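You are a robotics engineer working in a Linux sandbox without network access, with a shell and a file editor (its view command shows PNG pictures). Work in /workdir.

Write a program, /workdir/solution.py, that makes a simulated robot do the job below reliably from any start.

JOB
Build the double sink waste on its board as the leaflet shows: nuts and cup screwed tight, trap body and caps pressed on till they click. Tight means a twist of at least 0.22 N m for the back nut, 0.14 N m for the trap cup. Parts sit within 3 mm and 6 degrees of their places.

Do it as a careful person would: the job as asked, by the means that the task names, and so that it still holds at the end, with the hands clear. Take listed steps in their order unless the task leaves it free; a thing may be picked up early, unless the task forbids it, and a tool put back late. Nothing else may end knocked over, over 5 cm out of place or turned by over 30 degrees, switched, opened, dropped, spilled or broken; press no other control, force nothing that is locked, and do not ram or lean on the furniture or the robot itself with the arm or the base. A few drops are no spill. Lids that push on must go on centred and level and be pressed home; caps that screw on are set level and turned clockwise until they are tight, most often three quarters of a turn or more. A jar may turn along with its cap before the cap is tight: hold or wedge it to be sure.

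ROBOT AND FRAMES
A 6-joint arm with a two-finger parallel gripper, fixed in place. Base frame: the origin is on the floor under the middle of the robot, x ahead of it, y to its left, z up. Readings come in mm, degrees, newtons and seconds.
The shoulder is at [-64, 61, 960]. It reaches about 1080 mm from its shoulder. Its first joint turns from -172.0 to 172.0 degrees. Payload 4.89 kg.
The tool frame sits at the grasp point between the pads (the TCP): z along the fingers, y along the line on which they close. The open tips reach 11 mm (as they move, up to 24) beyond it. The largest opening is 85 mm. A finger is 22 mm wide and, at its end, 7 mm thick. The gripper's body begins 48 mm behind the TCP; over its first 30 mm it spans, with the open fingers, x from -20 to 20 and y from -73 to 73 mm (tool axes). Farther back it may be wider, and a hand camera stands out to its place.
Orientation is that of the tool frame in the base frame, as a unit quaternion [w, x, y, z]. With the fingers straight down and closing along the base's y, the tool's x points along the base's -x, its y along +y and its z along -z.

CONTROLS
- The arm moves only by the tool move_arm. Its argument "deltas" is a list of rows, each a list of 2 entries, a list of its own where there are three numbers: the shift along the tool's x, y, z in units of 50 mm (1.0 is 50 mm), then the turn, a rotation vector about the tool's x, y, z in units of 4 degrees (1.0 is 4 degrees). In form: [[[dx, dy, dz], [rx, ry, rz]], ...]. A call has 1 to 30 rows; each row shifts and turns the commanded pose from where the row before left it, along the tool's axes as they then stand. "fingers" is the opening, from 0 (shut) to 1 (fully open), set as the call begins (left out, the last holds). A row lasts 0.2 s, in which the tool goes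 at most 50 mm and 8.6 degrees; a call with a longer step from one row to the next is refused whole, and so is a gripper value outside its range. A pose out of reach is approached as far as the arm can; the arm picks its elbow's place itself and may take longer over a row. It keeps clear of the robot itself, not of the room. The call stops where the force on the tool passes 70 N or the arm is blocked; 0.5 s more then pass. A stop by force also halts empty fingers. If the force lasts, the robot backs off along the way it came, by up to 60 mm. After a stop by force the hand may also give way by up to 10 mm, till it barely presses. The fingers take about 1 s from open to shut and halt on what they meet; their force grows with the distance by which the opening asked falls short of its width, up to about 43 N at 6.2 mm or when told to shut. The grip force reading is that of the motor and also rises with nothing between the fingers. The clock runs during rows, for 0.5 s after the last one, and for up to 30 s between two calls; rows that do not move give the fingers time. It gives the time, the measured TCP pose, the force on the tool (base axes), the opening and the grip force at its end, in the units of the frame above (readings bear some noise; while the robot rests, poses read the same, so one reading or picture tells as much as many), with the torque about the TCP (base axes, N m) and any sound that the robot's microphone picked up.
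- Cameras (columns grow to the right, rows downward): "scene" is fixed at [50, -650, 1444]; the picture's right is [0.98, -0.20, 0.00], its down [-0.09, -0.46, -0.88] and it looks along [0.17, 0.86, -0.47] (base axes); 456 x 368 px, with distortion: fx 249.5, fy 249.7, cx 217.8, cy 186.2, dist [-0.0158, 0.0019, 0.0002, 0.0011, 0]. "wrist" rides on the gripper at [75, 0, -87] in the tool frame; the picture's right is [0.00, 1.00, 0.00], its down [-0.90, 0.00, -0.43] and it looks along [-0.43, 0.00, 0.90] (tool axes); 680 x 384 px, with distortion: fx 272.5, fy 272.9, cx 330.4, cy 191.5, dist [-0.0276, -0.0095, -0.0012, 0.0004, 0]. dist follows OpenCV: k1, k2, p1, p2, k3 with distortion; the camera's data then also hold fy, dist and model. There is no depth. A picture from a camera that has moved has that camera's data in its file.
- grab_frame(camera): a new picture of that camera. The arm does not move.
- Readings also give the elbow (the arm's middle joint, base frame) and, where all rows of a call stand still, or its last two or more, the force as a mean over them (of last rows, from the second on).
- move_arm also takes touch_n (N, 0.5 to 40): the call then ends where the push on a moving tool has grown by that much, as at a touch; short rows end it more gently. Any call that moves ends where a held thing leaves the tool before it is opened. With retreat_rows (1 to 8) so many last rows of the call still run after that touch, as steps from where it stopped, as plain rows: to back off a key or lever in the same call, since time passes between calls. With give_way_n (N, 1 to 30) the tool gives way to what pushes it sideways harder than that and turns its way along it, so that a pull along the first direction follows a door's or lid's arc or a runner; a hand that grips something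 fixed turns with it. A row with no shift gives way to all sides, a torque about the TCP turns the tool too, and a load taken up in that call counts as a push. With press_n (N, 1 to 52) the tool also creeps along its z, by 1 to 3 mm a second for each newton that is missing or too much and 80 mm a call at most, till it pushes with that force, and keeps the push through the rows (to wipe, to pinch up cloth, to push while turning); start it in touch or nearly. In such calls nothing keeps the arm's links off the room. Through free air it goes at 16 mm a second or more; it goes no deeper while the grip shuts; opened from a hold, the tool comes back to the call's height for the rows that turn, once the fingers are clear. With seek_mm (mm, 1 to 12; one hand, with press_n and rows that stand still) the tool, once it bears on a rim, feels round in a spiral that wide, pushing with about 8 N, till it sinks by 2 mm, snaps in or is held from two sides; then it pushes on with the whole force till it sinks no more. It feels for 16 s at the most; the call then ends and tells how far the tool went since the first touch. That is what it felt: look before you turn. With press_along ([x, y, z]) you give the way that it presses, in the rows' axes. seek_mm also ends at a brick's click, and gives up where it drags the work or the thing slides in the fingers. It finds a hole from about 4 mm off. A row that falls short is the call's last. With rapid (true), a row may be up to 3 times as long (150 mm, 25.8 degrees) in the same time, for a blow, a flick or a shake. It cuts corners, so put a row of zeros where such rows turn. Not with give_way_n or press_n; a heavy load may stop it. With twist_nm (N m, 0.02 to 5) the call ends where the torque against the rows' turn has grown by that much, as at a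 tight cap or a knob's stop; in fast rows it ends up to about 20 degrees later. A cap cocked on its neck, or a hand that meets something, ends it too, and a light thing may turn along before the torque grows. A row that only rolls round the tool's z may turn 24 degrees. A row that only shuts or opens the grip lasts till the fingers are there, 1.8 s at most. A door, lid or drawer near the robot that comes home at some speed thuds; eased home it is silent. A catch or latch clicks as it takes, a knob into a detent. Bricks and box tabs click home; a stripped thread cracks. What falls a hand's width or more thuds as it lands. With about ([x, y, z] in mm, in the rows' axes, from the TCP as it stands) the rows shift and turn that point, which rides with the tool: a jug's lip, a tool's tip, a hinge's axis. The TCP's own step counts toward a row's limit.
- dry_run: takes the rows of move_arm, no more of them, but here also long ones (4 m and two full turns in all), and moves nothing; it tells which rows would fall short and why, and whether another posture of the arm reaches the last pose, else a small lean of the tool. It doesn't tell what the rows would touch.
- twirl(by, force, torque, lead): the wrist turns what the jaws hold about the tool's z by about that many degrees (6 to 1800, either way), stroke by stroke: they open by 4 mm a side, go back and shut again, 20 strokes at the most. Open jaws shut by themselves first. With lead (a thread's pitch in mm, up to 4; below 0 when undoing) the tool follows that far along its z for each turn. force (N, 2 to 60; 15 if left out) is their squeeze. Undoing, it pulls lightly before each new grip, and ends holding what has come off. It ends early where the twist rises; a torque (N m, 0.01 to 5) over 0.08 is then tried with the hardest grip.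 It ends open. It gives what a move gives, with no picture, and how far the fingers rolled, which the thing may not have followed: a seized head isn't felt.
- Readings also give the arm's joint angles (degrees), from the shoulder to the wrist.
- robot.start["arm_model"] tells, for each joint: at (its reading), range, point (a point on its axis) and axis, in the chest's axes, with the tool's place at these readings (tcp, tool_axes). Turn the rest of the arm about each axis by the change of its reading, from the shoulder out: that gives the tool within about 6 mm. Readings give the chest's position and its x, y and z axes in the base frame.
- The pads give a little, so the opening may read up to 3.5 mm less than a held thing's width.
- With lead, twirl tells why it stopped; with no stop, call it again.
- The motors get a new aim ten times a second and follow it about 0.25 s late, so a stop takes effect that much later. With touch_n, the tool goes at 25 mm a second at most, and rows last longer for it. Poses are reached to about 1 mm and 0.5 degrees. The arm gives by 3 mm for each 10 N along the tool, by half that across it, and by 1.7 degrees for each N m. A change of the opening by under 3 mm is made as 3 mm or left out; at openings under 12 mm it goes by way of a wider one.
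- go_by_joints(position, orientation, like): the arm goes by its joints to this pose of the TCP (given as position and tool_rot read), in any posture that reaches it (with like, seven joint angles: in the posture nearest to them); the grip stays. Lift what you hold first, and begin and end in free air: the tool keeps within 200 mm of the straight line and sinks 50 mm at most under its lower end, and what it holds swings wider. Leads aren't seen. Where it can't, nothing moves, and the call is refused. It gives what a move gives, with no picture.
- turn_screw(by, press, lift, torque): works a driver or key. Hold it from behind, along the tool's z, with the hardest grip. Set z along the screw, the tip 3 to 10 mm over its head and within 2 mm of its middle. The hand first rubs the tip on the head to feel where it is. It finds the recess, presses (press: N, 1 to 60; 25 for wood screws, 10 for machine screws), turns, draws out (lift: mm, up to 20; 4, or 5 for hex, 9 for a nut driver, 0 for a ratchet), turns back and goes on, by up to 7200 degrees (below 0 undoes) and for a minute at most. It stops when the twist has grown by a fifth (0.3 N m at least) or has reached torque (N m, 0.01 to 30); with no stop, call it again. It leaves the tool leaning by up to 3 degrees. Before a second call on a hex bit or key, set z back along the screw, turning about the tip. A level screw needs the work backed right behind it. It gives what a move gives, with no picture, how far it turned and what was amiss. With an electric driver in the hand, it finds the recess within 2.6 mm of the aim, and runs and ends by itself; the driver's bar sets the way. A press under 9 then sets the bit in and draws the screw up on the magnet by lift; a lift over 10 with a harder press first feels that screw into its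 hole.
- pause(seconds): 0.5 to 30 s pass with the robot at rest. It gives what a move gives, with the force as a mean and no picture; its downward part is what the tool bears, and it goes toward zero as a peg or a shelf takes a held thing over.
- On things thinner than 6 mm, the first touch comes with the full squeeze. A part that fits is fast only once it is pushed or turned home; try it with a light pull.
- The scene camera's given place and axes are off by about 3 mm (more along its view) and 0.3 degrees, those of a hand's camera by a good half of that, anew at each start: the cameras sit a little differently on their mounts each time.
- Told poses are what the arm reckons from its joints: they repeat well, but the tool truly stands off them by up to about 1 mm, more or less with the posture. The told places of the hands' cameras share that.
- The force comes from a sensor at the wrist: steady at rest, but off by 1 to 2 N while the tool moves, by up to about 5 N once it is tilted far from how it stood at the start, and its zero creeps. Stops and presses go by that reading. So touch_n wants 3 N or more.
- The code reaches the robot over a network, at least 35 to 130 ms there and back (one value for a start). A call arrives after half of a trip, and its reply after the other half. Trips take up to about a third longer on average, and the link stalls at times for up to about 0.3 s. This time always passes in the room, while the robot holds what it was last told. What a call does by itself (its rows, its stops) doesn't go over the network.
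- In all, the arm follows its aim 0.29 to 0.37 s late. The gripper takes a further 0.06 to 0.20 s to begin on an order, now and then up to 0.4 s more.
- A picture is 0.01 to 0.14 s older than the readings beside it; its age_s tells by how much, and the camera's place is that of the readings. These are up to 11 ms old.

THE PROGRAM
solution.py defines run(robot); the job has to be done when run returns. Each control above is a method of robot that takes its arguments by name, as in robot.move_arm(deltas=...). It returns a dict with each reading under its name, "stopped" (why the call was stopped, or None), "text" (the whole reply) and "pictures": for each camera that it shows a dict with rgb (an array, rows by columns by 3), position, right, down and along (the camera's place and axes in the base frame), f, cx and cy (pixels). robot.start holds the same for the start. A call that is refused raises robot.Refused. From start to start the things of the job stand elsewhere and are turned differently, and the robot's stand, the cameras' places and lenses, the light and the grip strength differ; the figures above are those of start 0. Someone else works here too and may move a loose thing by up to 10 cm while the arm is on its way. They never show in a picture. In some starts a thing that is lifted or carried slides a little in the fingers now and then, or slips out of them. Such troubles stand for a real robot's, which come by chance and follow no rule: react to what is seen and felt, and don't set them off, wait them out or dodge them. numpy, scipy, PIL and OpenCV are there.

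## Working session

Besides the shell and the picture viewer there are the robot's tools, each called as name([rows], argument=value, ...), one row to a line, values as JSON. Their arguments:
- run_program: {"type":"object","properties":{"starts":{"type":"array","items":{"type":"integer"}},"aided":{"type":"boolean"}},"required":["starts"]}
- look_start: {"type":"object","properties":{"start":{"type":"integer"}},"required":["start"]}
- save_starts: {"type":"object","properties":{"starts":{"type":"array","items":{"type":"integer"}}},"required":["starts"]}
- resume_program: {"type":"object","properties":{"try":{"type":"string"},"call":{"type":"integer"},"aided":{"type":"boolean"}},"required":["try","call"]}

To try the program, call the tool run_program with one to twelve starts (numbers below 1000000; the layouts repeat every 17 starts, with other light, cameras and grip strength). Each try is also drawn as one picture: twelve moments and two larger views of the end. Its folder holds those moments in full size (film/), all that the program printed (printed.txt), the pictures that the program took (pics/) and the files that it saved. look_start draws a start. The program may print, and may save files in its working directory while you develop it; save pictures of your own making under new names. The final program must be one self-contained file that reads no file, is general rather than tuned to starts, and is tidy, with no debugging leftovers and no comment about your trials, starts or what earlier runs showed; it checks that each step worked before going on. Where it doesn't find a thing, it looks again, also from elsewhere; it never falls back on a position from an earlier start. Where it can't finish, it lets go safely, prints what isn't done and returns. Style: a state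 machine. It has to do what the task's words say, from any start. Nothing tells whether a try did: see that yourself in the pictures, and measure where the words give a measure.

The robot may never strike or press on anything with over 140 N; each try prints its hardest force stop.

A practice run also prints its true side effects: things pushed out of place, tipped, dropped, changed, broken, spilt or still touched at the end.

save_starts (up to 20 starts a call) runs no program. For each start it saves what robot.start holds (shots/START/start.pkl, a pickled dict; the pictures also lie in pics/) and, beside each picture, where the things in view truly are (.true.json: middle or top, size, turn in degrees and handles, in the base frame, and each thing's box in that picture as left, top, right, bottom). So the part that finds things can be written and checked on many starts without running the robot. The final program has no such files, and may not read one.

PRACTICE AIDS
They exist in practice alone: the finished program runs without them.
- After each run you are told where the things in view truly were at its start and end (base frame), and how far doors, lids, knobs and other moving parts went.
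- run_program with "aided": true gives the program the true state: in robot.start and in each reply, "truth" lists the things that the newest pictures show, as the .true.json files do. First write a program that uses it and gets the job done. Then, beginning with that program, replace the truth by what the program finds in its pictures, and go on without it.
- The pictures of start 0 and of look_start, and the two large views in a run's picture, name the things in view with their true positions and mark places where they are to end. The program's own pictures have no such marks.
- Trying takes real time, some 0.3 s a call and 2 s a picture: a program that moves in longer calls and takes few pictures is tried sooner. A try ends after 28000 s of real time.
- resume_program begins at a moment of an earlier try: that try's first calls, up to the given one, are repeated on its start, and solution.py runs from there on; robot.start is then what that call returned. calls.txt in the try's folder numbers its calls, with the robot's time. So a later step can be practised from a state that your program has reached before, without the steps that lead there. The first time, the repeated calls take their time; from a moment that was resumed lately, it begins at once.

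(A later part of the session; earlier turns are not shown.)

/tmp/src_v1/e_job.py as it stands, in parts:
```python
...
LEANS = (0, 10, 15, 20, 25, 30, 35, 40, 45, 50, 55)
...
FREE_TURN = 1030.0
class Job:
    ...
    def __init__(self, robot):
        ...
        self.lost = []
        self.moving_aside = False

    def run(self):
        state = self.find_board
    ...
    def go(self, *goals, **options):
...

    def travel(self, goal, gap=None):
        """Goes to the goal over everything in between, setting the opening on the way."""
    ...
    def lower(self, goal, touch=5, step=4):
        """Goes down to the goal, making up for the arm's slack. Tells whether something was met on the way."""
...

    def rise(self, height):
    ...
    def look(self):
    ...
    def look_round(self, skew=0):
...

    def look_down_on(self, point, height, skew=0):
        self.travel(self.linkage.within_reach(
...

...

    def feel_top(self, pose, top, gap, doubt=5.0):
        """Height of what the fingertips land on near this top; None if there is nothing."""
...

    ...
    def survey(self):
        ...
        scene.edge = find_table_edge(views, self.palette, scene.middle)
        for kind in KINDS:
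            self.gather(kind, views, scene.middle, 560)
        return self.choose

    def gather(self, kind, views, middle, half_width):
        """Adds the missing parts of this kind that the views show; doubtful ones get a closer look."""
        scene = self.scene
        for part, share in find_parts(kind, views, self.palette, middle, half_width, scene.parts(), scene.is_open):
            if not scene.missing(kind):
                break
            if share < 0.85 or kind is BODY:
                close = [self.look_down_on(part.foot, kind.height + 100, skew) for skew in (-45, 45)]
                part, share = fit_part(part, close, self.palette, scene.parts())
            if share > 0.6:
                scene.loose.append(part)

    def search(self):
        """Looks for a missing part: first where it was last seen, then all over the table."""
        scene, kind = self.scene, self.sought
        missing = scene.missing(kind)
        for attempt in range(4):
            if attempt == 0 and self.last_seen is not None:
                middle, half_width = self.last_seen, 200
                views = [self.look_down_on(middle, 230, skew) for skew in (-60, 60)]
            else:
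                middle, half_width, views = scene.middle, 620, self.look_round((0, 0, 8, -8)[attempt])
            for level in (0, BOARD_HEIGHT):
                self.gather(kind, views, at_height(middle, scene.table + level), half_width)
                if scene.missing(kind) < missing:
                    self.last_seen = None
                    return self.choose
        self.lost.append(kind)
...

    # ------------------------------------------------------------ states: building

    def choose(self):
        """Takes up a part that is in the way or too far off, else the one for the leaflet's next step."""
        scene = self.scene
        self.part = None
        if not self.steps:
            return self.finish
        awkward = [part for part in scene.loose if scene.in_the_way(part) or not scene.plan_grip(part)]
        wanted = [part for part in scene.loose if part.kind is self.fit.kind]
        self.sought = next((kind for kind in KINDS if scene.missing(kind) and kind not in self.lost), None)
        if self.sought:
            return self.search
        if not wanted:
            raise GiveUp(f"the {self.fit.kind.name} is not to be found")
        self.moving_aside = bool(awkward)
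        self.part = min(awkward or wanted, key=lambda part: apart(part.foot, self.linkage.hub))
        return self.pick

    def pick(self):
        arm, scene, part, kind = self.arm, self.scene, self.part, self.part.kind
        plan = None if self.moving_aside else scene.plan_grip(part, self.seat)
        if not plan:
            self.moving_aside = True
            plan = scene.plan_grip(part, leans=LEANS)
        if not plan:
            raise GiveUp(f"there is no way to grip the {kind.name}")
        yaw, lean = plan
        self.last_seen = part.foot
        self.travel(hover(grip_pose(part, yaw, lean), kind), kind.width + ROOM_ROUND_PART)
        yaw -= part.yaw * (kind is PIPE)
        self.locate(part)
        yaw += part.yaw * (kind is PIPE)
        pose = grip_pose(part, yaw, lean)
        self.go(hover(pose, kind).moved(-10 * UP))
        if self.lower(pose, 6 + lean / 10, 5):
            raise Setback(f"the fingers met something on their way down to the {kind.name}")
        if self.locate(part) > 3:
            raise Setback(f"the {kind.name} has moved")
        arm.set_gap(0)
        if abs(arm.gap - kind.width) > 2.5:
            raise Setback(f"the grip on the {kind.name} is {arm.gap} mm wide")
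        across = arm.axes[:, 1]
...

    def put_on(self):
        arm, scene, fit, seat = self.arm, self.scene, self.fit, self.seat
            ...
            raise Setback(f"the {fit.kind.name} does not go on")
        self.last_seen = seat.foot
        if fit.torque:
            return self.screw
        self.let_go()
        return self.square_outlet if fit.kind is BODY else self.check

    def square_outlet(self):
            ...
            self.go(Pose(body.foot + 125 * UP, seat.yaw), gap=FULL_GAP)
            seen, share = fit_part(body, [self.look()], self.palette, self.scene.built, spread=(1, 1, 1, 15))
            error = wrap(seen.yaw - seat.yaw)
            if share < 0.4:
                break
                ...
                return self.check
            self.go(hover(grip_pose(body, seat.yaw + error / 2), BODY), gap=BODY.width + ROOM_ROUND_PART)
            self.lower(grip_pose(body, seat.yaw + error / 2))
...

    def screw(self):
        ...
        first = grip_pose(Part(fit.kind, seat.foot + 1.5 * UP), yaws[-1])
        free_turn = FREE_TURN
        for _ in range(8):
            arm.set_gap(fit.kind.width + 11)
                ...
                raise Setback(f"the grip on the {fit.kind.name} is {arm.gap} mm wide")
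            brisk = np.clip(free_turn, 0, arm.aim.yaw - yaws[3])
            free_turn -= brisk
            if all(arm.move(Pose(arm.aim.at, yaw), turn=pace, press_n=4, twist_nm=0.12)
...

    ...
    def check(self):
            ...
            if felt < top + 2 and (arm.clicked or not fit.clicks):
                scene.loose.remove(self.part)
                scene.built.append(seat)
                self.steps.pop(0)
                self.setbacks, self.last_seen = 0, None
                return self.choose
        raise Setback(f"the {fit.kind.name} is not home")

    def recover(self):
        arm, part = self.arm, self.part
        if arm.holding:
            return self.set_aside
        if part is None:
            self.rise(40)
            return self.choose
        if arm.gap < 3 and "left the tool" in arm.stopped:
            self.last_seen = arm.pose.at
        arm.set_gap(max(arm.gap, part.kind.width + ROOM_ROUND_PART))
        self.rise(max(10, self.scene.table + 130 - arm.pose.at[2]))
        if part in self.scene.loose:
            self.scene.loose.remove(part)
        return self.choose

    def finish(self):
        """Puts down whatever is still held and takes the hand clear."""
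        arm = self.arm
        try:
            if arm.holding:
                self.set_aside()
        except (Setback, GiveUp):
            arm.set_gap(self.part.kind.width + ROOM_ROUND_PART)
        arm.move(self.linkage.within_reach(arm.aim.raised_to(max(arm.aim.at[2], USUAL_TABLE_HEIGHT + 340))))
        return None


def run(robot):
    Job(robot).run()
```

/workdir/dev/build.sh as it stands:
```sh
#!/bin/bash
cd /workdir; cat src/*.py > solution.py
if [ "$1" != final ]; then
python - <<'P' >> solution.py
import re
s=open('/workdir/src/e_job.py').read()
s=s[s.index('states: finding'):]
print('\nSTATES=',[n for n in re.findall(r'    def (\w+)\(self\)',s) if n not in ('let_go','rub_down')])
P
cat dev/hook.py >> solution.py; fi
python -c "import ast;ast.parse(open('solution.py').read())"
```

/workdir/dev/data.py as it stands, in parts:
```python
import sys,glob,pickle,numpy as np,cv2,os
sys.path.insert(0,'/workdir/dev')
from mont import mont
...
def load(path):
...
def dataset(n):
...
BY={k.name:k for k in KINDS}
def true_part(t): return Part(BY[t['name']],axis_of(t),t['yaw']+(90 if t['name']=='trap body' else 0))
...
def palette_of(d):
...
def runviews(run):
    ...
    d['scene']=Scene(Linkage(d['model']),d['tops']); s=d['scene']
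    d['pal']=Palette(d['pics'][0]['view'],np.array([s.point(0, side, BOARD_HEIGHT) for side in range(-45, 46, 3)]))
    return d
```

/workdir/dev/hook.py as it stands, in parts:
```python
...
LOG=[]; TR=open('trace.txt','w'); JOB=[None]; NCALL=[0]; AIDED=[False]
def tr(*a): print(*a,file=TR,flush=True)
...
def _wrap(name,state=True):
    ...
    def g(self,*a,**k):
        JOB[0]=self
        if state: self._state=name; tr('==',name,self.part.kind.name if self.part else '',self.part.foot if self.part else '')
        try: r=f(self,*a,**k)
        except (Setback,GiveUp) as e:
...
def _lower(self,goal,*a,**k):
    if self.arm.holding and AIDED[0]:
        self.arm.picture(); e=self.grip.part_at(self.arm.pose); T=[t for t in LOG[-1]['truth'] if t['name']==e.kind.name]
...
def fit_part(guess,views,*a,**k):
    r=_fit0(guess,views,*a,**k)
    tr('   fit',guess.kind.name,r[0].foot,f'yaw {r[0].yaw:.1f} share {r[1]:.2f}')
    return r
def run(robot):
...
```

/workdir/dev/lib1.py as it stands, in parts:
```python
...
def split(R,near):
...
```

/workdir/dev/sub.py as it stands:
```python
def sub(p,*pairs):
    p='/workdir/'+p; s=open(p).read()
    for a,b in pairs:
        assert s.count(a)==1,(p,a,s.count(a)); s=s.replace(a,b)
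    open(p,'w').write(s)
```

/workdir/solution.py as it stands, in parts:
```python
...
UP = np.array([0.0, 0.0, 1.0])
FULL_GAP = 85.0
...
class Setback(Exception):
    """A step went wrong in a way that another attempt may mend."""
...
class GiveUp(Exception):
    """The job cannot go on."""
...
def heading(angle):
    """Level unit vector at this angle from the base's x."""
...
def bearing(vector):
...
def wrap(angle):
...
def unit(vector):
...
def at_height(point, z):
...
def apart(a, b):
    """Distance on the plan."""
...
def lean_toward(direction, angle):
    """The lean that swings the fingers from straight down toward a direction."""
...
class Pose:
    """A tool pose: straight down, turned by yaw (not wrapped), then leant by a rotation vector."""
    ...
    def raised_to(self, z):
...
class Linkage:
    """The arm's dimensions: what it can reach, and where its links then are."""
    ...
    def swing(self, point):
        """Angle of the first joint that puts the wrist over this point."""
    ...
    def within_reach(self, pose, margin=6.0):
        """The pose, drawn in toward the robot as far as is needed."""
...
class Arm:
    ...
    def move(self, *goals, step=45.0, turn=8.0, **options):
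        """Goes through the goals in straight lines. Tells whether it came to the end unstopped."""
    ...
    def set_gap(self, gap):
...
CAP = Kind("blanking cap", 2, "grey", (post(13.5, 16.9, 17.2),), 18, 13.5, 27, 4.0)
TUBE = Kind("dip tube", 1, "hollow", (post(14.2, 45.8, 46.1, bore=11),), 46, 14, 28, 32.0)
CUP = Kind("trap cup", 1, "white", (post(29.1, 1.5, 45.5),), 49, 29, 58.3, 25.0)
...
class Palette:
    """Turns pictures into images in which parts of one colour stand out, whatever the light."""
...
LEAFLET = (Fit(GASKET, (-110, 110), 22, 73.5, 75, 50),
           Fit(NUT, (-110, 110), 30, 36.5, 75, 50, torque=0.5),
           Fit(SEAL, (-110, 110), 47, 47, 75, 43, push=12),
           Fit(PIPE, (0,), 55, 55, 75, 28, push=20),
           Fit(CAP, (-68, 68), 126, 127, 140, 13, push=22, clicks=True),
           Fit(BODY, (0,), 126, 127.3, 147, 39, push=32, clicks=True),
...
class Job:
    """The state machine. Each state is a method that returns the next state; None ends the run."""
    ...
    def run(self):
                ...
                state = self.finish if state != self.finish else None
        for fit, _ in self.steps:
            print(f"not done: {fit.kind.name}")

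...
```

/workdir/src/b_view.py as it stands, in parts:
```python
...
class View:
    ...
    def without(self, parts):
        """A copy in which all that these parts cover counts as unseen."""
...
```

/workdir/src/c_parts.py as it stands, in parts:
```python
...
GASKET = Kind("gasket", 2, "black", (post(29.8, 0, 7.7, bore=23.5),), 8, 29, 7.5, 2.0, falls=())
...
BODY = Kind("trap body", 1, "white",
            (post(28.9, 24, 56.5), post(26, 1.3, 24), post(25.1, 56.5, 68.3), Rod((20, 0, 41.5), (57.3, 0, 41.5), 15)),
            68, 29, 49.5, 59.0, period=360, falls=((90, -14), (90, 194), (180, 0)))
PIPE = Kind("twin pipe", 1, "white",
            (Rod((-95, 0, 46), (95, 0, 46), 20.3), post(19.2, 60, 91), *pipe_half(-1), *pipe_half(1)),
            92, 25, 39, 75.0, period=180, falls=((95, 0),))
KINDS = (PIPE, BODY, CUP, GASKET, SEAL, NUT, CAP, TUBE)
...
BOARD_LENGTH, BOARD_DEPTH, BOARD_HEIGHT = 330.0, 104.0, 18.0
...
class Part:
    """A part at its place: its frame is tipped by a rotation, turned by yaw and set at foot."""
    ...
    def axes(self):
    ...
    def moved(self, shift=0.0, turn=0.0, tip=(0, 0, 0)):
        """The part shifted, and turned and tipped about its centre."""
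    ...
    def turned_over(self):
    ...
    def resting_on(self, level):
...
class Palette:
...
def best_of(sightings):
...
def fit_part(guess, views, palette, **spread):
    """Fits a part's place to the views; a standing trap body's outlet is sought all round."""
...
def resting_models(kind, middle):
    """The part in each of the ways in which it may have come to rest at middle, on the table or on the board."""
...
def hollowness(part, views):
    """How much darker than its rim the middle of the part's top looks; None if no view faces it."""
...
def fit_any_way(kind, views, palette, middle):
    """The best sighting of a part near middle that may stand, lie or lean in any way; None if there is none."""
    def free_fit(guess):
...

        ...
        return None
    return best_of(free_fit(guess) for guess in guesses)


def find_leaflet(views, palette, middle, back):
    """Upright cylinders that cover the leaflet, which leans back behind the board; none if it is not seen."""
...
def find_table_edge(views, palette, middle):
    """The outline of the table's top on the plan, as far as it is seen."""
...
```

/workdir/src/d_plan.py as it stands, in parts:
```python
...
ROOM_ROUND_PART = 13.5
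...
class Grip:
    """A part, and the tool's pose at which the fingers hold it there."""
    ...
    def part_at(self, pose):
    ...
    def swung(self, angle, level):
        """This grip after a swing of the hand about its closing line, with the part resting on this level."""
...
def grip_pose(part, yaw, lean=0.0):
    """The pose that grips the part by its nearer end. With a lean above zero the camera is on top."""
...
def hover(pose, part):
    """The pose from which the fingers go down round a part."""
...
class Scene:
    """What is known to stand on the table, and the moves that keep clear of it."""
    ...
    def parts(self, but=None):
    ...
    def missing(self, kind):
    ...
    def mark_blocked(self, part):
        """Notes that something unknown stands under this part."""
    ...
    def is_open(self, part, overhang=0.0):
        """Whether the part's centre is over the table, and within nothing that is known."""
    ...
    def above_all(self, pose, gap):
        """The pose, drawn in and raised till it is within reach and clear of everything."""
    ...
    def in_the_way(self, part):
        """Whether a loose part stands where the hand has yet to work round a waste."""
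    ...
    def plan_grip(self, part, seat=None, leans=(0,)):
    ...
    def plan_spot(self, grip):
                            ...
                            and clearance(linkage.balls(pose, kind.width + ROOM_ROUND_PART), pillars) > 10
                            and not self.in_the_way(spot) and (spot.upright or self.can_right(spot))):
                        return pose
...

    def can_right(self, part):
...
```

```bash
cd /workdir; cat > /tmp/ed3.py <<'E'
import sys; sys.path.insert(0,'/workdir/dev')
from sub import sub
sub('src/d_plan.py',('(spot.upright or self.can_right(spot))','(spot.tilt < 45 or self.can_right(spot))'))
s=open('/workdir/src/e_job.py').read()
def between(a,b,new):
    global s
    i=s.index(a); j=s.index(b,i); s=s[:i]+new+s[j:]
between('    def look_down_on(','    def feel_top(','''    def look_at(self, point, height, skew, stand_back=0.0):
        """A view of the point from this height above the table, the hand turned by skew from straight outward."""
        yaw = self.linkage.swing(point) + skew
        pose = Pose(at_height(point, self.scene.table + height) - stand_back * heading(yaw), yaw)
        self.travel(self.scene.above_all(pose, FULL_GAP), FULL_GAP)
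        return self.look()

    def masked(self, views, but=None):
        return [view.without(self.scene.parts(but)) for view in views]

    def inspect(self, guess):
        """Looks at a part from all sides, to tell how it lies. None if there is no such part."""
        height = guess.kind.height + 105
        views = [self.look_at(guess.centre, height, skew, height / 2) for skew in range(-150, 151, 60)]
        return fit_any_way(guess.kind, self.masked(views), self.palette, at_height(guess.centre, self.scene.table))

    def locate(self, part):
        """Puts right the place of a part that lies under the hand. Tells how far off it was."""
        sighting = fit_part(part, self.masked([self.look()], but=part), self.palette)
        shift = apart(sighting.part.centre, part.centre)
        if sighting.share < 0.5 or shift > 9:
            raise Setback(f"the {part.kind.name} is not where it was")
        part.foot, part.yaw = sighting.part.foot, sighting.part.yaw
        return shift

''')
between('        for kind in KINDS:\n            self.gather','    # ------------------------------------------------------------ states: building','''        for kind in KINDS:
            for sighting in find_parts([Part(kind, scene.middle)], self.masked(views), self.palette, 560, scene.is_open):
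                if not scene.missing(kind):
                    break
                if sighting.share < 0.85 or kind is BODY:
                    close = [self.look_at(sighting.part.foot, kind.height + 100, skew) for skew in (-45, 45)]
                    sighting = fit_part(sighting.part, self.masked(close), self.palette)
                if sighting.share > 0.6:
                    scene.loose.append(sighting.part)
        return self.choose

    def search(self):
        """Looks for a missing part, however it lies: first where it was last seen, then farther and farther off."""
        scene, kind = self.scene, self.sought
        last_seen, self.last_seen = self.last_seen, None
        for attempt, overhang in enumerate((0, 0, 200, 200)):
            if attempt == 0 and last_seen is not None:
                middle, half_width = at_height(last_seen, scene.table), 220
                views = [self.look_at(middle, 240, skew) for skew in (-90, 0, 90)]
            else:
                middle, half_width, views = scene.middle, 700, self.look_round((0, 0, -14, 14)[attempt])
            for sighting in find_parts(resting_models(kind, middle), self.masked(views), self.palette, half_width,
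                                       lambda part: scene.is_open(part, overhang))[:2]:
                part = self.inspect(sighting.part)
                if part and scene.is_open(part, overhang):
                    scene.loose.append(part)
                    return self.choose
        self.lost.append(kind)
        return self.choose

''')
between('    def choose(self):','    def put_on(self):','''    def choose(self):
        """Takes up a part that is toppled, in the way or too far off, else the one for the leaflet's next step."""
        scene = self.scene
        self.part = self.grip = None
        if not self.steps:
            return self.finish
        self.sought = next((kind for kind in KINDS if scene.missing(kind) and kind not in self.lost), None)
        if self.sought:
            return self.search
        awkward = [part for part in scene.loose if not part.upright or scene.in_the_way(part) or not scene.plan_grip(part)]
        wanted = [part for part in scene.loose if part.kind is self.fit.kind]
        if not wanted:
            raise GiveUp(f"the {self.fit.kind.name} is not to be found")
        self.moving_aside = bool(awkward)
        self.part = min(awkward or wanted, key=lambda part: apart(part.foot, self.linkage.hub))
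        return self.pick

    def pick(self):
        scene, part, kind = self.scene, self.part, self.part.kind
        plan = None if self.moving_aside else scene.plan_grip(part, self.seat)
        if not plan:
            self.moving_aside = True
            plan = scene.plan_grip(part, leans=LEANS)
        if not plan:
            raise GiveUp(f"there is no way to grip the {kind.name}")
        yaw, lean, self.swing = plan
        self.last_seen, planned_for = part.centre, part.yaw
        self.travel(hover(grip_pose(part, yaw, lean), part), kind.width + ROOM_ROUND_PART)
        self.locate(part)
        if kind is PIPE or not part.upright:
            yaw += part.yaw - planned_for
        pose = grip_pose(part, yaw, lean)
        self.go_round_part(pose)
        if self.locate(part) > 3:
            raise Setback(f"the {kind.name} has moved")
        self.take_hold(pose)
        scene.loose.remove(part)
        self.rise(25)
        return self.set_aside if self.moving_aside else self.put_on

    def go_round_part(self, pose):
        """Lowers the open fingers round the part, from just above it."""
        self.go(hover(pose, self.part).moved(-10 * UP))
        if self.lower(pose, 6 + np.linalg.norm(pose.lean) / 10, 5):
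            self.scene.failed_yaws.append(pose.yaw)
            raise Setback(f"the fingers met something on their way down to the {self.part.kind.name}")

    def take_hold(self, pose):
        arm, part, kind = self.arm, self.part, self.part.kind
        arm.set_gap(0)
        if abs(arm.gap - kind.width) > 3:
            self.scene.failed_yaws.append(pose.yaw)
            raise Setback(f"the grip on the {kind.name} is {arm.gap} mm wide")
        across = arm.axes[:, 1]
        part.foot = part.foot + across * ((arm.pose.at - grip_pose(part, arm.pose.yaw).at) @ across)
        self.grip = Grip(part, Pose(arm.pose.at, arm.pose.yaw, pose.lean))
        arm.holding = True

    def let_go(self):
        kind = self.part.kind
        self.arm.set_gap(kind.width + (9 if kind is GASKET else ROOM_ROUND_PART - 2))
        self.rise(kind.height - kind.grip_level + 12)

    def set_aside(self):
        """Puts the held part on a free place of the table. A toppled one is swung toward upright, and looked at anew."""
        arm, scene = self.arm, self.scene
        grip = self.grip.swung(self.swing, scene.table)
        for _ in range(4):
            pose = scene.plan_spot(grip)
            if pose is None:
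                break
            self.travel(self.linkage.within_reach(pose.moved(PIPE.height * UP)))
            touch = 5 + np.linalg.norm(pose.lean) / 20
            if self.lower(pose.moved(15 * UP), touch + 1, 5) or self.lower(pose.moved(-8 * UP), touch, 3):
                if arm.pose.at[2] > pose.at[2] + 7:
                    scene.mark_blocked(grip.part_at(arm.pose))
                    self.rise(25)
                    continue
            part = grip.part_at(arm.pose)
            self.last_seen = part.centre
            self.let_go()
            if self.part.upright:
                scene.loose.append(Part(part.kind, at_height(part.foot, scene.table), part.yaw))
            return self.choose
        raise GiveUp("there is no free place on the table")

''')
between('    def recover(self):','    def finish(self):','''    def recover(self):
        """Frees the hand after a setback, and forgets where the part was."""
        arm, scene, part = self.arm, self.scene, self.part
        if arm.holding:
            return self.set_aside
        if part is None:
            self.rise(40)
            return self.choose
        if part in scene.loose:
            scene.loose.remove(part)
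        if self.grip:
            self.last_seen = arm.pose.at
        arm.set_gap(max(arm.gap, part.kind.width + ROOM_ROUND_PART))
        self.rise(max(PIPE.height / 2, scene.table + 130 - arm.pose.at[2]))
        near_seat = self.grip and part.kind is self.fit.kind and apart(arm.pose.at, self.seat.foot) < 60
        return self.take_off if near_seat else self.choose

    def take_off(self):
        """Feels for the part on its seat. Unless a light pull finds it fast, it is taken off for a fresh start."""
        arm, scene, fit, seat, kind = self.arm, self.scene, self.fit, self.seat, self.fit.kind
        top, yaw = seat.foot[2] + kind.height, self.linkage.swing(seat.foot)
        above = at_height(seat.foot, top + fit.entry - fit.home + 45)
        for turn in (-45, 45):
            self.travel(Pose(above, yaw + turn), fit.feel_gap)
            felt = self.feel_top(arm.aim, top, fit.feel_gap)
            self.go(arm.aim.raised_to(above[2]))
            if felt is None or felt < top - 2.5:
                return self.choose
        self.part = Part(kind, at_height(seat.foot, felt - kind.height), seat.yaw)
        self.swing = self.free_turn = 0
        plan = scene.plan_grip(self.part)
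        if plan and kind is not GASKET:
            pose = grip_pose(self.part, plan[0])
            self.go(pose.raised_to(above[2]), gap=kind.width + ROOM_ROUND_PART)
            self.go_round_part(pose)
            self.take_hold(pose)
            if arm.move(arm.aim.moved((fit.entry - fit.home + 15) * UP), step=2, touch_n=12):
                return self.set_aside
            arm.clicked = True
            self.let_go()
        return self.screw if fit.torque else self.check

''')
open('/workdir/src/e_job.py','w').write(s)
sub('src/e_job.py',
("        self.moving_aside = False\n","        self.moving_aside = False\n        self.swing = self.free_turn = 0.0\n"),
("        self.last_seen = seat.foot\n        if fit.torque:\n","        if fit.torque:\n            self.free_turn = FREE_TURN\n"),
("        free_turn = FREE_TURN\n        for _ in range(8):","        for _ in range(8):"),
("np.clip(free_turn, 0, arm.aim.yaw - yaws[3])\n            free_turn -= brisk","np.clip(self.free_turn, 0, arm.aim.yaw - yaws[3])\n            self.free_turn -= brisk"),
("""            seen, share = fit_part(body, [self.look()], self.palette, self.scene.built, spread=(1, 1, 1, 15))
            error = wrap(seen.yaw - seat.yaw)
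            if share < 0.4:""","""            sighting = fit_part(body, self.masked([self.look()]), self.palette, plan=1, height=1)
            error = wrap(sighting.part.yaw - seat.yaw)
            if sighting.share < 0.4:"""),
("seat.yaw + error / 2), BODY), gap","seat.yaw + error / 2), body), gap"),
("                scene.loose.remove(self.part)\n",""),
("                self.setbacks, self.last_seen = 0, None\n","                self.setbacks, self.last_seen, scene.failed_yaws = 0, None, []\n"),
)
sub('src/c_parts.py',
('''    return best_of(free_fit(guess) for guess in guesses)
''','''    best = best_of(free_fit(guess) for guess in guesses)
    part = best.part
    if best.share < 0.5:
        return None
    if kind.blind:
        top, foot = (hollowness(end, views) for end in (part, part.turned_over()))
        if (0.2 if top is None else top) > (0.2 if foot is None else foot):
            part = free_fit(part.turned_over()).part
    elif not kind.period and part.tilt > 90:
        part = part.turned_over()
    if part.tilt < 6:
        part = Part(kind, part.centre - kind.height / 2 * UP, bearing(part.axes[:, 0]))
    for level in (middle[2], middle[2] + BOARD_HEIGHT):
        if abs(part.bottom - level) < 3.5:
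            part = part.resting_on(level)
    return part
'''),
('"""The best sighting of a part near middle that may stand, lie or lean in any way; None if there is none."""','"""The part near middle, which may stand, lie or lean in any way; None if there is none."""'),
)
sub('dev/hook.py',
("""    tr('   fit',guess.kind.name,r[0].foot,f'yaw {r[0].yaw:.1f} share {r[1]:.2f}')
    return r""","""    tr('   fit',guess.kind.name,r.part.foot,f'yaw {r.part.yaw:.1f} share {r.share:.2f}')
    return r
def _ps(p): return 'None' if p is None else f'{p.kind.name} centre {p.centre} bottom {p.bottom:.1f} tilt {p.tilt:.0f} dir {bearing(p.axes[:,2]):.0f} yaw {p.yaw:.0f}'
_any0=fit_any_way
def fit_any_way(kind,views,palette,middle):
    r=_any0(kind,views,palette,middle); T=[t for P in LOG[-6:] for t in P['truth'] or [] if t['name']==kind.name]
    t=T and min(T,key=lambda t:apart(t['centre'],middle))
    LOG[-1]['inspect']=(kind.name,middle.copy(),[(p.kind.name,p.foot.copy(),p.yaw,p.tipped.copy()) for p in JOB[0].scene.parts()],t)
    tr('   ANY',_ps(r),'TRUE',t and (t['centre'],t['tilt'],t['foot_top_z'])); return r
_fp0=find_parts
def find_parts(models,views,palette,half_width,is_open):
    r=_fp0(models,views,palette,half_width,is_open)
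    if len(models)>1:
        LOG[-1]['search']=(models[0].kind.name,models[0].foot.copy(),half_width,len(views),[(p.kind.name,p.foot.copy(),p.yaw,p.tipped.copy()) for p in JOB[0].scene.parts()])
        for x in r[:4]: tr('   cand',_ps(x.part),f'{x.share:.2f}')
    return r
_pg0=Scene.plan_grip
def _pg(self,part,*a,**k):
    r=_pg0(self,part,*a,**k)
    if not part.upright and part in self.loose: tr('   plan',r and np.round(r))
    return r
Scene.plan_grip=_pg"""),
("    if self.arm.holding and AIDED[0]:","    if self.arm.holding and AIDED[0] and self.part.upright:"),
("self.part.foot if self.part else '')\n        try","_ps(self.part) if self.part and name=='pick' else '')\n        try"),
)
E
python /tmp/ed3.py; dev/build.sh; grep STATES= solution.py
cat > /tmp/sv.py <<'E'
import sys,time; sys.path.insert(0,'/workdir/dev')
from data import *
def sets(k):
    for n in range(k,17,2):
        d=dataset(n); V=[P['view'] for P in d['pics'] if P['tag'] in('survey','over')]; pal=palette_of(d)
        true=[true_part(t) for t in d['things'] if t['name']!='leaflet']
        yield n,V,pal,true,Scene(Linkage(MODEL),d['tops'])
    for run in sorted(glob.glob('/workdir/runs/03[0-5]*/log.pkl'))[k::2]:
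        run=run.split('/')[-2]
        if run<'028' or run[:3] in('029','030'): continue
        try: d=runviews(run)
        except Exception as e: continue
        S=[P for P in d['pics'] if P['tag']=='survey'][:7]
        if len(S)<7 or not S[0]['truth']: continue
        T={}
        for P in d['pics'][:16]:
            for t in P['truth'] or []:
                if t['name'] in BY: T[(t['name'],tuple(np.round(np.array(t['centre'])/10)))]=t
        yield run,[P['view'] for P in S]+[d['pics'][0]['view']],d['pal'],[true_part(t) for t in T.values()],d['scene']
MODEL=load('/workdir/runs/028_start51/log.pkl')['model']
for n,V,pal,true,sc in sets(int(sys.argv[1])):
    t0=time.time(); sc.leaflet=find_leaflet(V,pal,sc.middle,sc.back); sc.edge=find_table_edge(V,pal,sc.middle); s=''
    for k in KINDS:
        F=find_parts([Part(k,sc.middle)],[v.without(sc.parts()) for v in V],pal,560,sc.is_open)
        for i,x in enumerate(F):
            f,q=x.part,x.share
            e=min(apart(f.foot,t.foot) for t in true if t.kind is k)
            if i<k.count: s+=' %s%s'%('' if q>.85 else k.name.split()[-1][:4]+' %.2f'%q,'' if e<3 else k.name+'!!%.0f'%e)
            elif q>.4: s+=' [x%s%.2f%s]'%(k.name.split()[-1][:4],q,' TRUE' if e<5 else '')
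        if len(F)<k.count: s+=' MISSING '+k.name
        sc.loose+=[t for t in true if t.kind is k]
    print(n,'%.0fs'%(time.time()-t0),' '.join(s.split()),flush=True)
E
export OMP_NUM_THREADS=1 OPENBLAS_NUM_THREADS=1; python /tmp/sv.py 0 > /tmp/sv0.txt 2>&1 & sleep 2; python /tmp/sv.py 1 > /tmp/sv1.txt 2>&1; wait; cat /tmp/sv0.txt /tmp/sv1.txt
```

```text
STATES= ['find_board', 'survey', 'search', 'choose', 'pick', 'set_aside', 'put_on', 'square_outlet', 'screw', 'check', 'recover', 'take_off', 'finish']
0 23s pipe 0.75 [xcup0.49]
2 20s pipe 0.80
4 21s pipe 0.75
6 19s pipe 0.84 [xcup0.62]
8 20s pipe 0.79
10 21s pipe 0.74 body 0.70 [xcup0.56]
12 18s pipe 0.71 [xcup0.54]
14 19s pipe 0.79
16 18s pipe 0.81 [xcup0.54] [xcap0.43]
032_start51 20s [xcup0.51]
032_start54 20s 
032_start56 21s pipe 0.78 body 0.65
033_start52 17s pipe 0.79 [xbody0.47]
033_start59 16s [xcap0.49]
033_start61 22s pipe 0.73 body 0.70 [xcup0.54] [xcup0.52]
033_start65 23s [xbody0.42]
033_start67 20s 
034_start57 17s body 0.66 [xcup0.55] [xcup0.53]
034_start63 17s pipe 0.75 [xcup0.52]
035_start58 18s pipe 0.83 body 0.74 [xcup0.55] ring 0.83
035_start64 19s pipe 0.84 [xbody0.47] [xcup0.51]
035_start67 17s [xcup0.54]
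035_start69 16s 
1 22s pipe 0.79
3 23s pipe 0.77
5 21s pipe 0.80
7 19s pipe 0.80 body 0.74 [xcup0.54]
9 24s pipe 0.83 [xcap0.43]
11 19s pipe 0.73 trap body!!3
13 20s pipe 0.84 [xbody0.41] [xcup0.54]
15 17s pipe 0.79 body 0.69 [xcap0.43]
032_start52 20s pipe 0.79 [xbody0.47]
032_start55 18s 
032_start57 17s body 0.66 [xcup0.54] [xcup0.52] [xcap0.43]
/tmp/S_mod.py:661: RuntimeWarning: divide by zero encountered in divide
  warmth, light = self._warmth(red, blue) / self.wood, (green + blue) / 2
/tmp/S_mod.py:661: RuntimeWarning: invalid value encountered in divide
  warmth, light = self._warmth(red, blue) / self.wood, (green + blue) / 2
033_start60 14s MISSING twin pipe MISSING trap body MISSING trap cup MISSING gasket MISSING seal ring MISSING back nut MISSING blanking cap MISSING dip tube
033_start62 18s pipe 0.70
033_start64 19s pipe 0.85 [xbody0.51] [xcup0.53] [xcup0.51]
033_start66 16s MISSING twin pipe MISSING trap body MISSING trap cup MISSING gasket MISSING seal ring MISSING back nut MISSING blanking cap MISSING dip tube
034_start55 24s 
034_start58 21s pipe 0.83 body 0.74 [xcup0.57] seal ring!!4
035_start52 20s pipe 0.78 [xbody0.48]
035_start63 16s pipe 0.76 [xcup0.53]
035_start66 14s MISSING twin pipe MISSING trap body MISSING trap cup MISSING gasket MISSING seal ring MISSING back nut MISSING blanking cap MISSING dip tube
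035_start68 21s [xcup0.60]
```

```bash
cd /workdir; python - <<'E'
import sys; sys.path.insert(0,'/workdir/dev')
from sub import sub
sub('dev/data.py',("    d['pal']=Palette(d['pics'][0]['view'],","    d['over']=d['pics'][max(i for i,P in enumerate(d['pics']) if P['tag']=='find_board')-8]['view']\n    d['pal']=Palette(d['over'],"))
E
sed -i "s/\[d\['pics'\]\[0\]\['view'\]\]/[d['over']]/" /tmp/sv.py
cat > dev/e_drop.py <<'E'

ORDER=(TUBE,CAP,CUP,BODY,CAP,PIPE)
def run(robot):
    J=Job(robot); JOB[0]=J; a=J.arm; AIDED[0]=True; todo=list(ORDER); choose0=J.choose; rng=[None]; last=[None]
    def drop():
        sc=J.scene; rng[0]=rng[0] or np.random.default_rng(int(abs(100*sum(p.foot[0] for p in sc.loose))))
        r=rng[0]; kind=todo.pop(0)
        c=[p for p in sc.loose if p.kind is kind]
        if not c: return choose
        J.part=p=c[r.integers(len(c))]; J.moving_aside=True; J._state='drop'
        J.pick()
        fit=[f for f in LEAFLET if f.kind is kind][0]; seat=sc.seat(fit,fit.sides[0])
        z=a.pose.at[2]-25+min(fit.entry+20,r.uniform(70,130))
        a.holding=False
        J.go(J.linkage.within_reach(a.aim.raised_to(z)))
        d=unit(at_height(seat.foot-p.foot,0)); start=a.pose.at.copy()
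        goal=J.linkage.within_reach(Pose(a.aim.at+r.uniform(0,40)*d,a.aim.yaw,lean_toward(r.uniform(0,360),r.uniform(10,25))))
        a.move(sc.above_all(goal,85)); a.set_gap(85); a.set_gap(85)
        tr('DROPPED',kind.name); print('drop',kind.name,a._o['time_s']); J.setbacks=0
        J.last_seen=a.pose.at; J.grip=None
        return choose
    def choose():
        nxt=choose0()
        if nxt==J.pick and not J.moving_aside or nxt==J.finish:
            return drop if todo else J.finish
        return nxt
    J.choose=choose
    try: J.run()
    except Exception: tr(traceback.format_exc()); print(traceback.format_exc())
    pickle.dump(dict(pics=LOG,mount=J.mount,tops=np.array([w.foot+75*UP for w in J.scene.wastes]),model={k:robot.start[k] for k in('arm_model','chest position')}),open('log.pkl','wb'))
    print('lost',[k.name for k in J.lost],'calls',NCALL[0],'time',J.arm._o['time_s'],'cpu',round(_time.process_time()))
E
dev/build.sh; sed -i 's/^        for fit, _ in self.steps:/        for fit, _ in []:/' solution.py; cat dev/e_drop.py >> solution.py
cat > dev/drop.sh <<'E'
#!/bin/bash
cd /workdir; dev/build.sh; sed -i 's/^        for fit, _ in self.steps:/        for fit, _ in []:/' solution.py; cat dev/e_drop.py >> solution.py
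[ -n "$1" ] && sed -i "s/^ORDER=.*/ORDER=($1,)/" solution.py; true
E
chmod +x dev/drop.sh
```

```text
(no output)
```

run_program(starts=[51,54,55], aided=true)

```text
start 51: the program ran to its end; ended at 1650 s after 859 calls; force stops 0; side effects: none; picture: runs/036_start51/film.png
truly, at the start (base frame, mm): twin pipe middle [774.0, 421.0, 766.0], turned 81.0 degrees; gasket middle [577.0, 579.0, 724.0], turned -27.0 degrees; seal ring middle [516.0, 422.0, 724.0], turned 39.0 degrees; gasket middle [548.0, 332.0, 724.0], turned -91.0 degrees; seal ring middle [528.0, 249.0, 724.0], turned -83.0 degrees; dip tube middle [745.0, 224.0, 743.0], turned -25.0 degrees; back nut middle [597.0, 719.0, 727.0], turned 105.0 degrees; blanking cap middle [572.0, 500.0, 729.0], turned 117.0 degrees; back nut middle [592.0, 93.0, 727.0], turned 155.0 degrees; blanking cap middle [672.0, 143.0, 729.0], turned -117.0 degrees; trap body middle [751.0, 634.0, 754.0], turned -166.0 degrees; trap cup middle [830.0, 121.0, 744.0], turned -150.0 degrees
truly, at the end (base frame, mm): twin pipe middle [774.0, 421.0, 766.0], turned 81.0 degrees; gasket middle [577.0, 579.0, 724.0], turned -27.0 degrees; seal ring middle [516.0, 422.0, 724.0], turned 39.0 degrees; gasket middle [548.0, 332.0, 724.0], turned -91.0 degrees; seal ring middle [528.0, 249.0, 724.0], turned -83.0 degrees; dip tube middle [779.0, 204.0, 743.0], turned 94.0 degrees; back nut middle [597.0, 719.0, 727.0], turned 105.0 degrees; blanking cap middle [572.0, 500.0, 729.0], turned 117.0 degrees; back nut middle [591.0, 93.0, 727.0], turned 156.0 degrees; blanking cap middle [674.0, 129.0, 729.0], turned -65.0 degrees; trap body middle [674.0, 635.0, 754.0], turned -103.0 degrees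; trap cup middle [838.0, 69.0, 744.0], turned 110.0 degrees; leaflet middle [934.0, 400.0, 853.0], turned -90.0 degrees
drop dip tube 158.2
pick: the dip tube is not where it was
pick: the dip tube has moved
pick: the dip tube has moved
pick: the dip tube has moved
pick: the dip tube has moved
pick: the dip tube is not where it was
drop blanking cap 728.9
drop trap cup 861.0
pick: the trap cup is not where it was
pick: the trap cup is not where it was
pick: the trap cup is not where it was
pick: the trap cup is not where it was
pick: the trap cup is not where it was
pick: the trap cup is not where it was
pick: the trap cup is not where it was
pick: the trap cup is not where it was
pick: the trap cup is not where it was
pick: the trap cup is not where it was
pick: the trap cup is not where it was
lost [] calls 859 time 1650.3 cpu 210

start 54: the program ran to its end; ended at 257 s after 133 calls; force stops 0; side effects: none; picture: runs/036_start54/film.png
truly, at the start (base frame, mm): twin pipe middle [824.0, 246.0, 766.0], turned -85.0 degrees; gasket middle [588.0, 139.0, 724.0], turned -56.0 degrees; seal ring middle [722.0, 561.0, 724.0], turned 53.0 degrees; gasket middle [805.0, -23.0, 724.0], turned -10.0 degrees; seal ring middle [566.0, 43.0, 724.0], turned -22.0 degrees; dip tube middle [558.0, -56.0, 743.0], turned 33.0 degrees; back nut middle [612.0, 459.0, 727.0], turned -168.0 degrees; blanking cap middle [549.0, 292.0, 729.0], turned 142.0 degrees; back nut middle [790.0, -123.0, 727.0], turned -131.0 degrees; blanking cap middle [605.0, 217.0, 729.0], turned -21.0 degrees; trap body middle [854.0, 478.0, 754.0], turned 54.0 degrees; trap cup middle [666.0, -40.0, 744.0], turned 108.0 degrees
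truly, at the end (base frame, mm): twin pipe middle [824.0, 246.0, 766.0], turned -85.0 degrees; gasket middle [588.0, 139.0, 724.0], turned -56.0 degrees; seal ring middle [722.0, 561.0, 724.0], turned 53.0 degrees; gasket middle [805.0, -23.0, 724.0], turned -10.0 degrees; seal ring middle [566.0, 43.0, 724.0], turned -22.0 degrees; dip tube middle [514.0, -119.0, 734.0], turned -176.0 degrees; back nut middle [612.0, 459.0, 727.0], turned -168.0 degrees; blanking cap middle [549.0, 292.0, 729.0], turned 142.0 degrees; back nut middle [790.0, -123.0, 727.0], turned -131.0 degrees; blanking cap middle [605.0, 217.0, 729.0], turned -21.0 degrees; trap body middle [786.0, 470.0, 754.0], turned 86.0 degrees; trap cup middle [666.0, -40.0, 744.0], turned 108.0 degrees
drop dip tube 145.4
pick: there is no way to grip the dip tube
lost [] calls 133 time 256.6 cpu 55

start 55: the program ran to its end; ended at 1055 s after 552 calls; force stops 6, the hardest at 70 N; side effects: none; picture: runs/036_start55/film.png
truly, at the start (base frame, mm): twin pipe middle [821.0, 256.0, 766.0], turned -90.0 degrees; gasket middle [599.0, 540.0, 724.0], turned -9.0 degrees; seal ring middle [578.0, 245.0, 724.0], turned -29.0 degrees; gasket middle [601.0, 386.0, 724.0], turned 9.0 degrees; seal ring middle [708.0, -73.0, 724.0], turned -69.0 degrees; dip tube middle [800.0, 86.0, 743.0], turned -114.0 degrees; back nut middle [680.0, 606.0, 727.0], turned -90.0 degrees; blanking cap middle [610.0, 148.0, 729.0], turned -60.0 degrees; back nut middle [814.0, -27.0, 727.0], turned -15.0 degrees; blanking cap middle [703.0, 450.0, 729.0], turned -169.0 degrees; trap body middle [786.0, 511.0, 754.0], turned 51.0 degrees; trap cup middle [918.0, -11.0, 744.0], turned 18.0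 degrees
truly, at the end (base frame, mm): twin pipe middle [821.0, 256.0, 766.0], turned -90.0 degrees; gasket middle [599.0, 540.0, 724.0], turned -9.0 degrees; seal ring middle [578.0, 245.0, 724.0], turned -29.0 degrees; gasket middle [601.0, 386.0, 724.0], turned 9.0 degrees; seal ring middle [708.0, -73.0, 724.0], turned -69.0 degrees; dip tube middle [725.0, 24.0, 743.0], turned 30.0 degrees; back nut middle [680.0, 606.0, 727.0], turned -90.0 degrees; blanking cap middle [610.0, 148.0, 729.0], turned -60.0 degrees; back nut middle [814.0, -27.0, 727.0], turned -15.0 degrees; blanking cap middle [773.0, 455.0, 729.0], turned -55.0 degrees; trap body middle [786.0, 511.0, 754.0], turned 51.0 degrees; trap cup middle [1062.0, 13.0, 744.0], turned 168.0 degrees; leaflet middle [976.0, 285.0, 853.0], turned -91.0 degrees
drop dip tube 123.5
pick: the dip tube is not where it was
drop blanking cap 312.5
drop trap cup 374.6
pick: the arm did not get through: stopped in row 2: the force on the tool changed by as much as was asked; the commanded pose now lies on the row's line, as far along as the tool got
pick: the arm did not get through: stopped in row 2: the force on the tool passed its limit at 70 N (the readings are from after the stop); the commanded pose is now the measured one
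pick: the arm did not get through: stopped in row 13: the force on the tool passed its limit at 70 N (the readings are from after the stop); the commanded pose is now the measured one
pick: the arm did not get through: stopped in row 2: the force on the tool changed by as much as was asked; the commanded pose now lies on the row's line, as far along as the tool got
pick: the arm did not get through: stopped in row 13: the force on the tool passed its limit at 70 N (the readings are from after the stop); the commanded pose is now the measured one
pick: the arm did not get through: stopped in row 2: the force on the tool changed by as much as was asked; the commanded pose now lies on the row's line, as far along as the tool got
pick: the arm did not get through: stopped in row 13: the force on the tool passed its limit at 70 N (the readings are from after the stop); the commanded pose is now the measured one
pick: the arm did not get through: stopped in row 2: the force on the tool changed by as much as was asked; the commanded pose now lies on the row's line, as far along as the tool got
pick: the arm did not get through: stopped in row 2: the force on the tool changed by as much as was asked; the commanded pose now lies on the row's line, as far along as the tool got
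pick: the arm did not get through: stopped in row 2: the force on the tool passed its limit at 70 N (the readings are from after the stop); the commanded pose is now the measured one
pick: the arm did not get through: stopped in row 2: the force on the tool passed its limit at 70 N (the readings are from after the stop); the commanded pose is now the measured one
lost [] calls 552 time 1055.1 cpu 139
```

```bash
cd /workdir; for r in 51 54 55; do echo "#### $r"; sed -n '/DROPPED/,$p' runs/036_start$r/trace.txt | grep "DROPPED\|ANY\|plan\|fit \|!!\|== set_aside" | cut -c1-200 | head -48; done
```

```text
#### 51
DROPPED dip tube
   ANY dip tube centre [801.3 161.5 733.4] bottom 719.1 tilt 90 dir -175 yaw 95 TRUE ([802.0, 162.0, 734.0], 90, [715.0, 753.0])
   plan [  5. -45.  90.]
   fit dip tube [830.1 164.3 733.3] yaw 94.5 share 0.87
   fit dip tube [836.5 164.7 733.3] yaw 96.5 share 0.41
!! Setback the dip tube is not where it was
   ANY dip tube centre [801.4 161.4 733.4] bottom 719.1 tilt 90 dir 5 yaw 95 TRUE ([802.0, 162.0, 734.0], 90, [715.0, 753.0])
   plan [  5. -20.   0.]
   fit dip tube [779.  159.7 733.3] yaw 95.2 share 0.91
   fit dip tube [782.3 160.1 733.3] yaw 95.2 share 0.70
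!! Setback the dip tube has moved
   ANY dip tube centre [801.3 161.5 733.4] bottom 719.1 tilt 90 dir 5 yaw 95 TRUE ([802.0, 162.0, 734.0], 90, [715.0, 753.0])
   plan [  5. -20.   0.]
   fit dip tube [779.  159.8 733.3] yaw 95.5 share 0.89
   fit dip tube [782.5 160.1 733.3] yaw 95.2 share 0.67
!! Setback the dip tube has moved
   ANY dip tube centre [801.5 161.4 733.4] bottom 719.1 tilt 90 dir 5 yaw 95 TRUE ([802.0, 162.0, 734.0], 90, [715.0, 753.0])
   plan [  5. -20.   0.]
   fit dip tube [779.1 159.6 733.3] yaw 95.6 share 0.85
   fit dip tube [782.2 160.4 733.3] yaw 94.9 share 0.65
!! Setback the dip tube has moved
   ANY dip tube centre [801.4 161.4 733.5] bottom 719.1 tilt 89 dir 5 yaw 95 TRUE ([802.0, 162.0, 734.0], 90, [715.0, 753.0])
   plan [  5. -20.   1.]
   fit dip tube [778.6 159.2 733.3] yaw 95.4 share 0.91
   fit dip tube [782.4 160.4 733.3] yaw 95.0 share 0.61
!! Setback the dip tube has moved
   ANY dip tube centre [801.5 161.5 733.6] bottom 719.1 tilt 89 dir 5 yaw 95 TRUE ([802.0, 162.0, 734.0], 90, [715.0, 753.0])
   plan [  5. -20.   1.]
   fit dip tube [778.7 159.8 733.3] yaw 95.1 share 0.86
   fit dip tube [779.  160.2 733.3] yaw 94.7 share 0.85
== set_aside dip tube 
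   ANY dip tube centre [752.9 182.7 733.4] bottom 719.1 tilt 90 dir -115 yaw 155 TRUE ([753.0, 183.0, 734.0], 90, [715.0, 753.0])
   plan [ 65. -45.  90.]
   fit dip tube [764.1 208.5 733.3] yaw 155.2 share 0.80
   fit dip tube [764.6 212.7 733.3] yaw 160.4 share 0.20
!! Setback the dip tube is not where it was
   ANY dip tube centre [752.8 182.7 733.4] bottom 719.1 tilt 90 dir 66 yaw 156 TRUE ([753.0, 183.0, 734.0], 90, [715.0, 753.0])
   plan [ 66.  30. -90.]
   fit dip tube [742.8 161.5 733.3] yaw 155.3 share 0.95
   fit dip tube [742.9 161.7 733.3] yaw 155.7 share 0.98
== set_aside dip tube 
   ANY dip tube centre [778.8 204.1 742.1] bottom 719.1 tilt 0 dir 0 yaw -0 TRUE ([779.0, 204.0, 743.0], 0, [720.0, 766.0])
   fit blanking cap [671.7 142.9 719.1] yaw 0.0 share 1.00
   fit blanking cap [671.6 143.  719.1] yaw 0.0 share 1.00
DROPPED blanking cap
   ANY blanking cap centre [642.6 100.9 732.8] bottom 719.1 tilt 88 dir 49 yaw 139 TRUE ([643.0, 101.0, 733.0], 90, [715.0, 751.0])
   plan [ 49.  35. -88.]
   fit blanking cap [636.6  93.5 732.6] yaw 139.7 share 0.76
#### 54
DROPPED dip tube
   ANY None TRUE ([514.0, -119.0, 734.0], 90, [716.0, 753.0])
   ANY dip tube centre [1013.1  833.2  758.9] bottom 744.2 tilt 89 dir -2 yaw 88 TRUE ([514.0, -119.0, 734.0], 90, [716.0, 753.0])
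   plan None
!! GiveUp there is no way to grip the dip tube
#### 55
DROPPED dip tube
   ANY dip tube centre [744.5  17.  733.5] bottom 719.2 tilt 90 dir -68 yaw 22 TRUE ([744.0, 17.0, 734.0], 90, [718.0, 750.0])
   plan [112. -45.  90.]
   fit dip tube [733.7  44.6 733.4] yaw 21.5 share 0.70
   fit dip tube [730.2  53.3 733.4] yaw 23.6 share 0.19
!! Setback the dip tube is not where it was
   ANY dip tube centre [744.2  17.  733.5] bottom 719.2 tilt 90 dir 112 yaw 22 TRUE ([744.0, 17.0, 734.0], 90, [718.0, 750.0])
   plan [112.  30. -90.]
   fit dip tube [752.8  -4.9 733.4] yaw 20.9 share 0.93
   fit dip tube [752.8  -4.5 733.4] yaw 21.2 share 0.86
== set_aside dip tube 
   ANY dip tube centre [725.1  23.5 742.2] bottom 719.2 tilt 0 dir 0 yaw -0 TRUE ([725.0, 24.0, 743.0], 0, [720.0, 766.0])
   fit blanking cap [702.8 450.3 719.2] yaw 0.0 share 1.00
   fit blanking cap [702.8 450.4 719.2] yaw 0.0 share 1.00
DROPPED blanking cap
   ANY blanking cap centre [772.7 454.9 728.2] bottom 719.2 tilt 0 dir 0 yaw 0 TRUE ([773.0, 455.0, 729.0], 0, [720.0, 738.0])
   fit trap cup [917.7 -10.5 719.2] yaw 0.0 share 1.00
   fit trap cup [917.7 -10.5 719.2] yaw 0.0 share 0.92
DROPPED trap cup
   ANY trap cup centre [1062.1   13.1  745.1] bottom 723.7 tilt 179 dir -19 yaw -1 TRUE ([1062.0, 13.0, 744.0], 180, [720.0, 769.0])
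   plan [ 53. -45.  90.]
!! Setback the arm did not get through: stopped in row 2: the force on the tool changed by as much as was asked; the commanded pose now lies on the row's line, as far along as the tool got
   ANY trap cup centre [1061.9   13.1  745.2] bottom 723.9 tilt 179 dir 5 yaw -1 TRUE ([1062.0, 13.0, 744.0], 180, [720.0, 769.0])
   plan [ 53. -45.  90.]
!! Setback the arm did not get through: stopped in row 2: the force on the tool passed its limit at 70 N (the readings are from after the stop); the commanded pose is now the measured one
   ANY trap cup centre [1062.1   13.2  745.4] bottom 723.9 tilt 179 dir -19 yaw -1 TRUE ([1062.0, 13.0, 744.0], 180, [720.0, 769.0])
   plan [ 53. -45.  90.]
!! Setback the arm did not get through: stopped in row 13: the force on the tool passed its limit at 70 N (the readings are from after the stop); the commanded pose is now the measured one
   ANY trap cup centre [1062.1   13.2  745.1] bottom 723.6 tilt 179 dir 3 yaw -1 TRUE ([1062.0, 13.0, 744.0], 180, [720.0, 769.0])
   plan [ 53. -45.  91.]
!! Setback the arm did not get through: stopped in row 2: the force on the tool changed by as much as was asked; the commanded pose now lies on the row's line, as far along as the tool got
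   ANY trap cup centre [1062.    13.1  745.4] bottom 723.9 tilt 179 dir -12 yaw -1 TRUE ([1062.0, 13.0, 744.0], 180, [720.0, 769.0])
   plan [ 53. -45.  90.]
!! Setback the arm did not get through: stopped in row 13: the force on the tool passed its limit at 70 N (the readings are from after the stop); the commanded pose is now the measured one
   ANY trap cup centre [1062.2   13.2  745.3] bottom 723.8 tilt 179 dir -15 yaw -2 TRUE ([1062.0, 13.0, 744.0], 180, [720.0, 769.0])
   plan [ 53. -45.  90.]
!! Setback the arm did not get through: stopped in row 2: the force on the tool changed by as much as was asked; the commanded pose now lies on the row's line, as far along as the tool got
   ANY trap cup centre [1062.    13.2  745.3] bottom 723.9 tilt 179 dir 6 yaw -1 TRUE ([1062.0, 13.0, 744.0], 180, [720.0, 769.0])
   plan [ 53. -45.  91.]
!! Setback the arm did not get through: stopped in row 13: the force on the tool passed its limit at 70 N (the readings are from after the stop); the commanded pose is now the measured one
   ANY trap cup centre [1062.1   13.3  745.2] bottom 723.8 tilt 179 dir -25 yaw -2 TRUE ([1062.0, 13.0, 744.0], 180, [720.0, 769.0])
   plan [ 53. -45.  90.]
!! Setback the arm did not get through: stopped in row 2: the force on the tool changed by as much as was asked; the commanded pose now lies on the row's line, as far along as the tool got
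   ANY trap cup centre [1062.1   13.1  745.6] bottom 724.1 tilt 179 dir -30 yaw -1 TRUE ([1062.0, 13.0, 744.0], 180, [720.0, 769.0])
   plan [ 53. -45.  90.]
!! Setback the arm did not get through: stopped in row 2: the force on the tool changed by as much as was asked; the commanded pose now lies on the row's line, as far along as the tool got
   ANY trap cup centre [1062.    13.2  745. ] bottom 723.7 tilt 179 dir -17 yaw -1 TRUE ([1062.0, 13.0, 744.0], 180, [720.0, 769.0])
   plan [ 53. -45.  90.]
```

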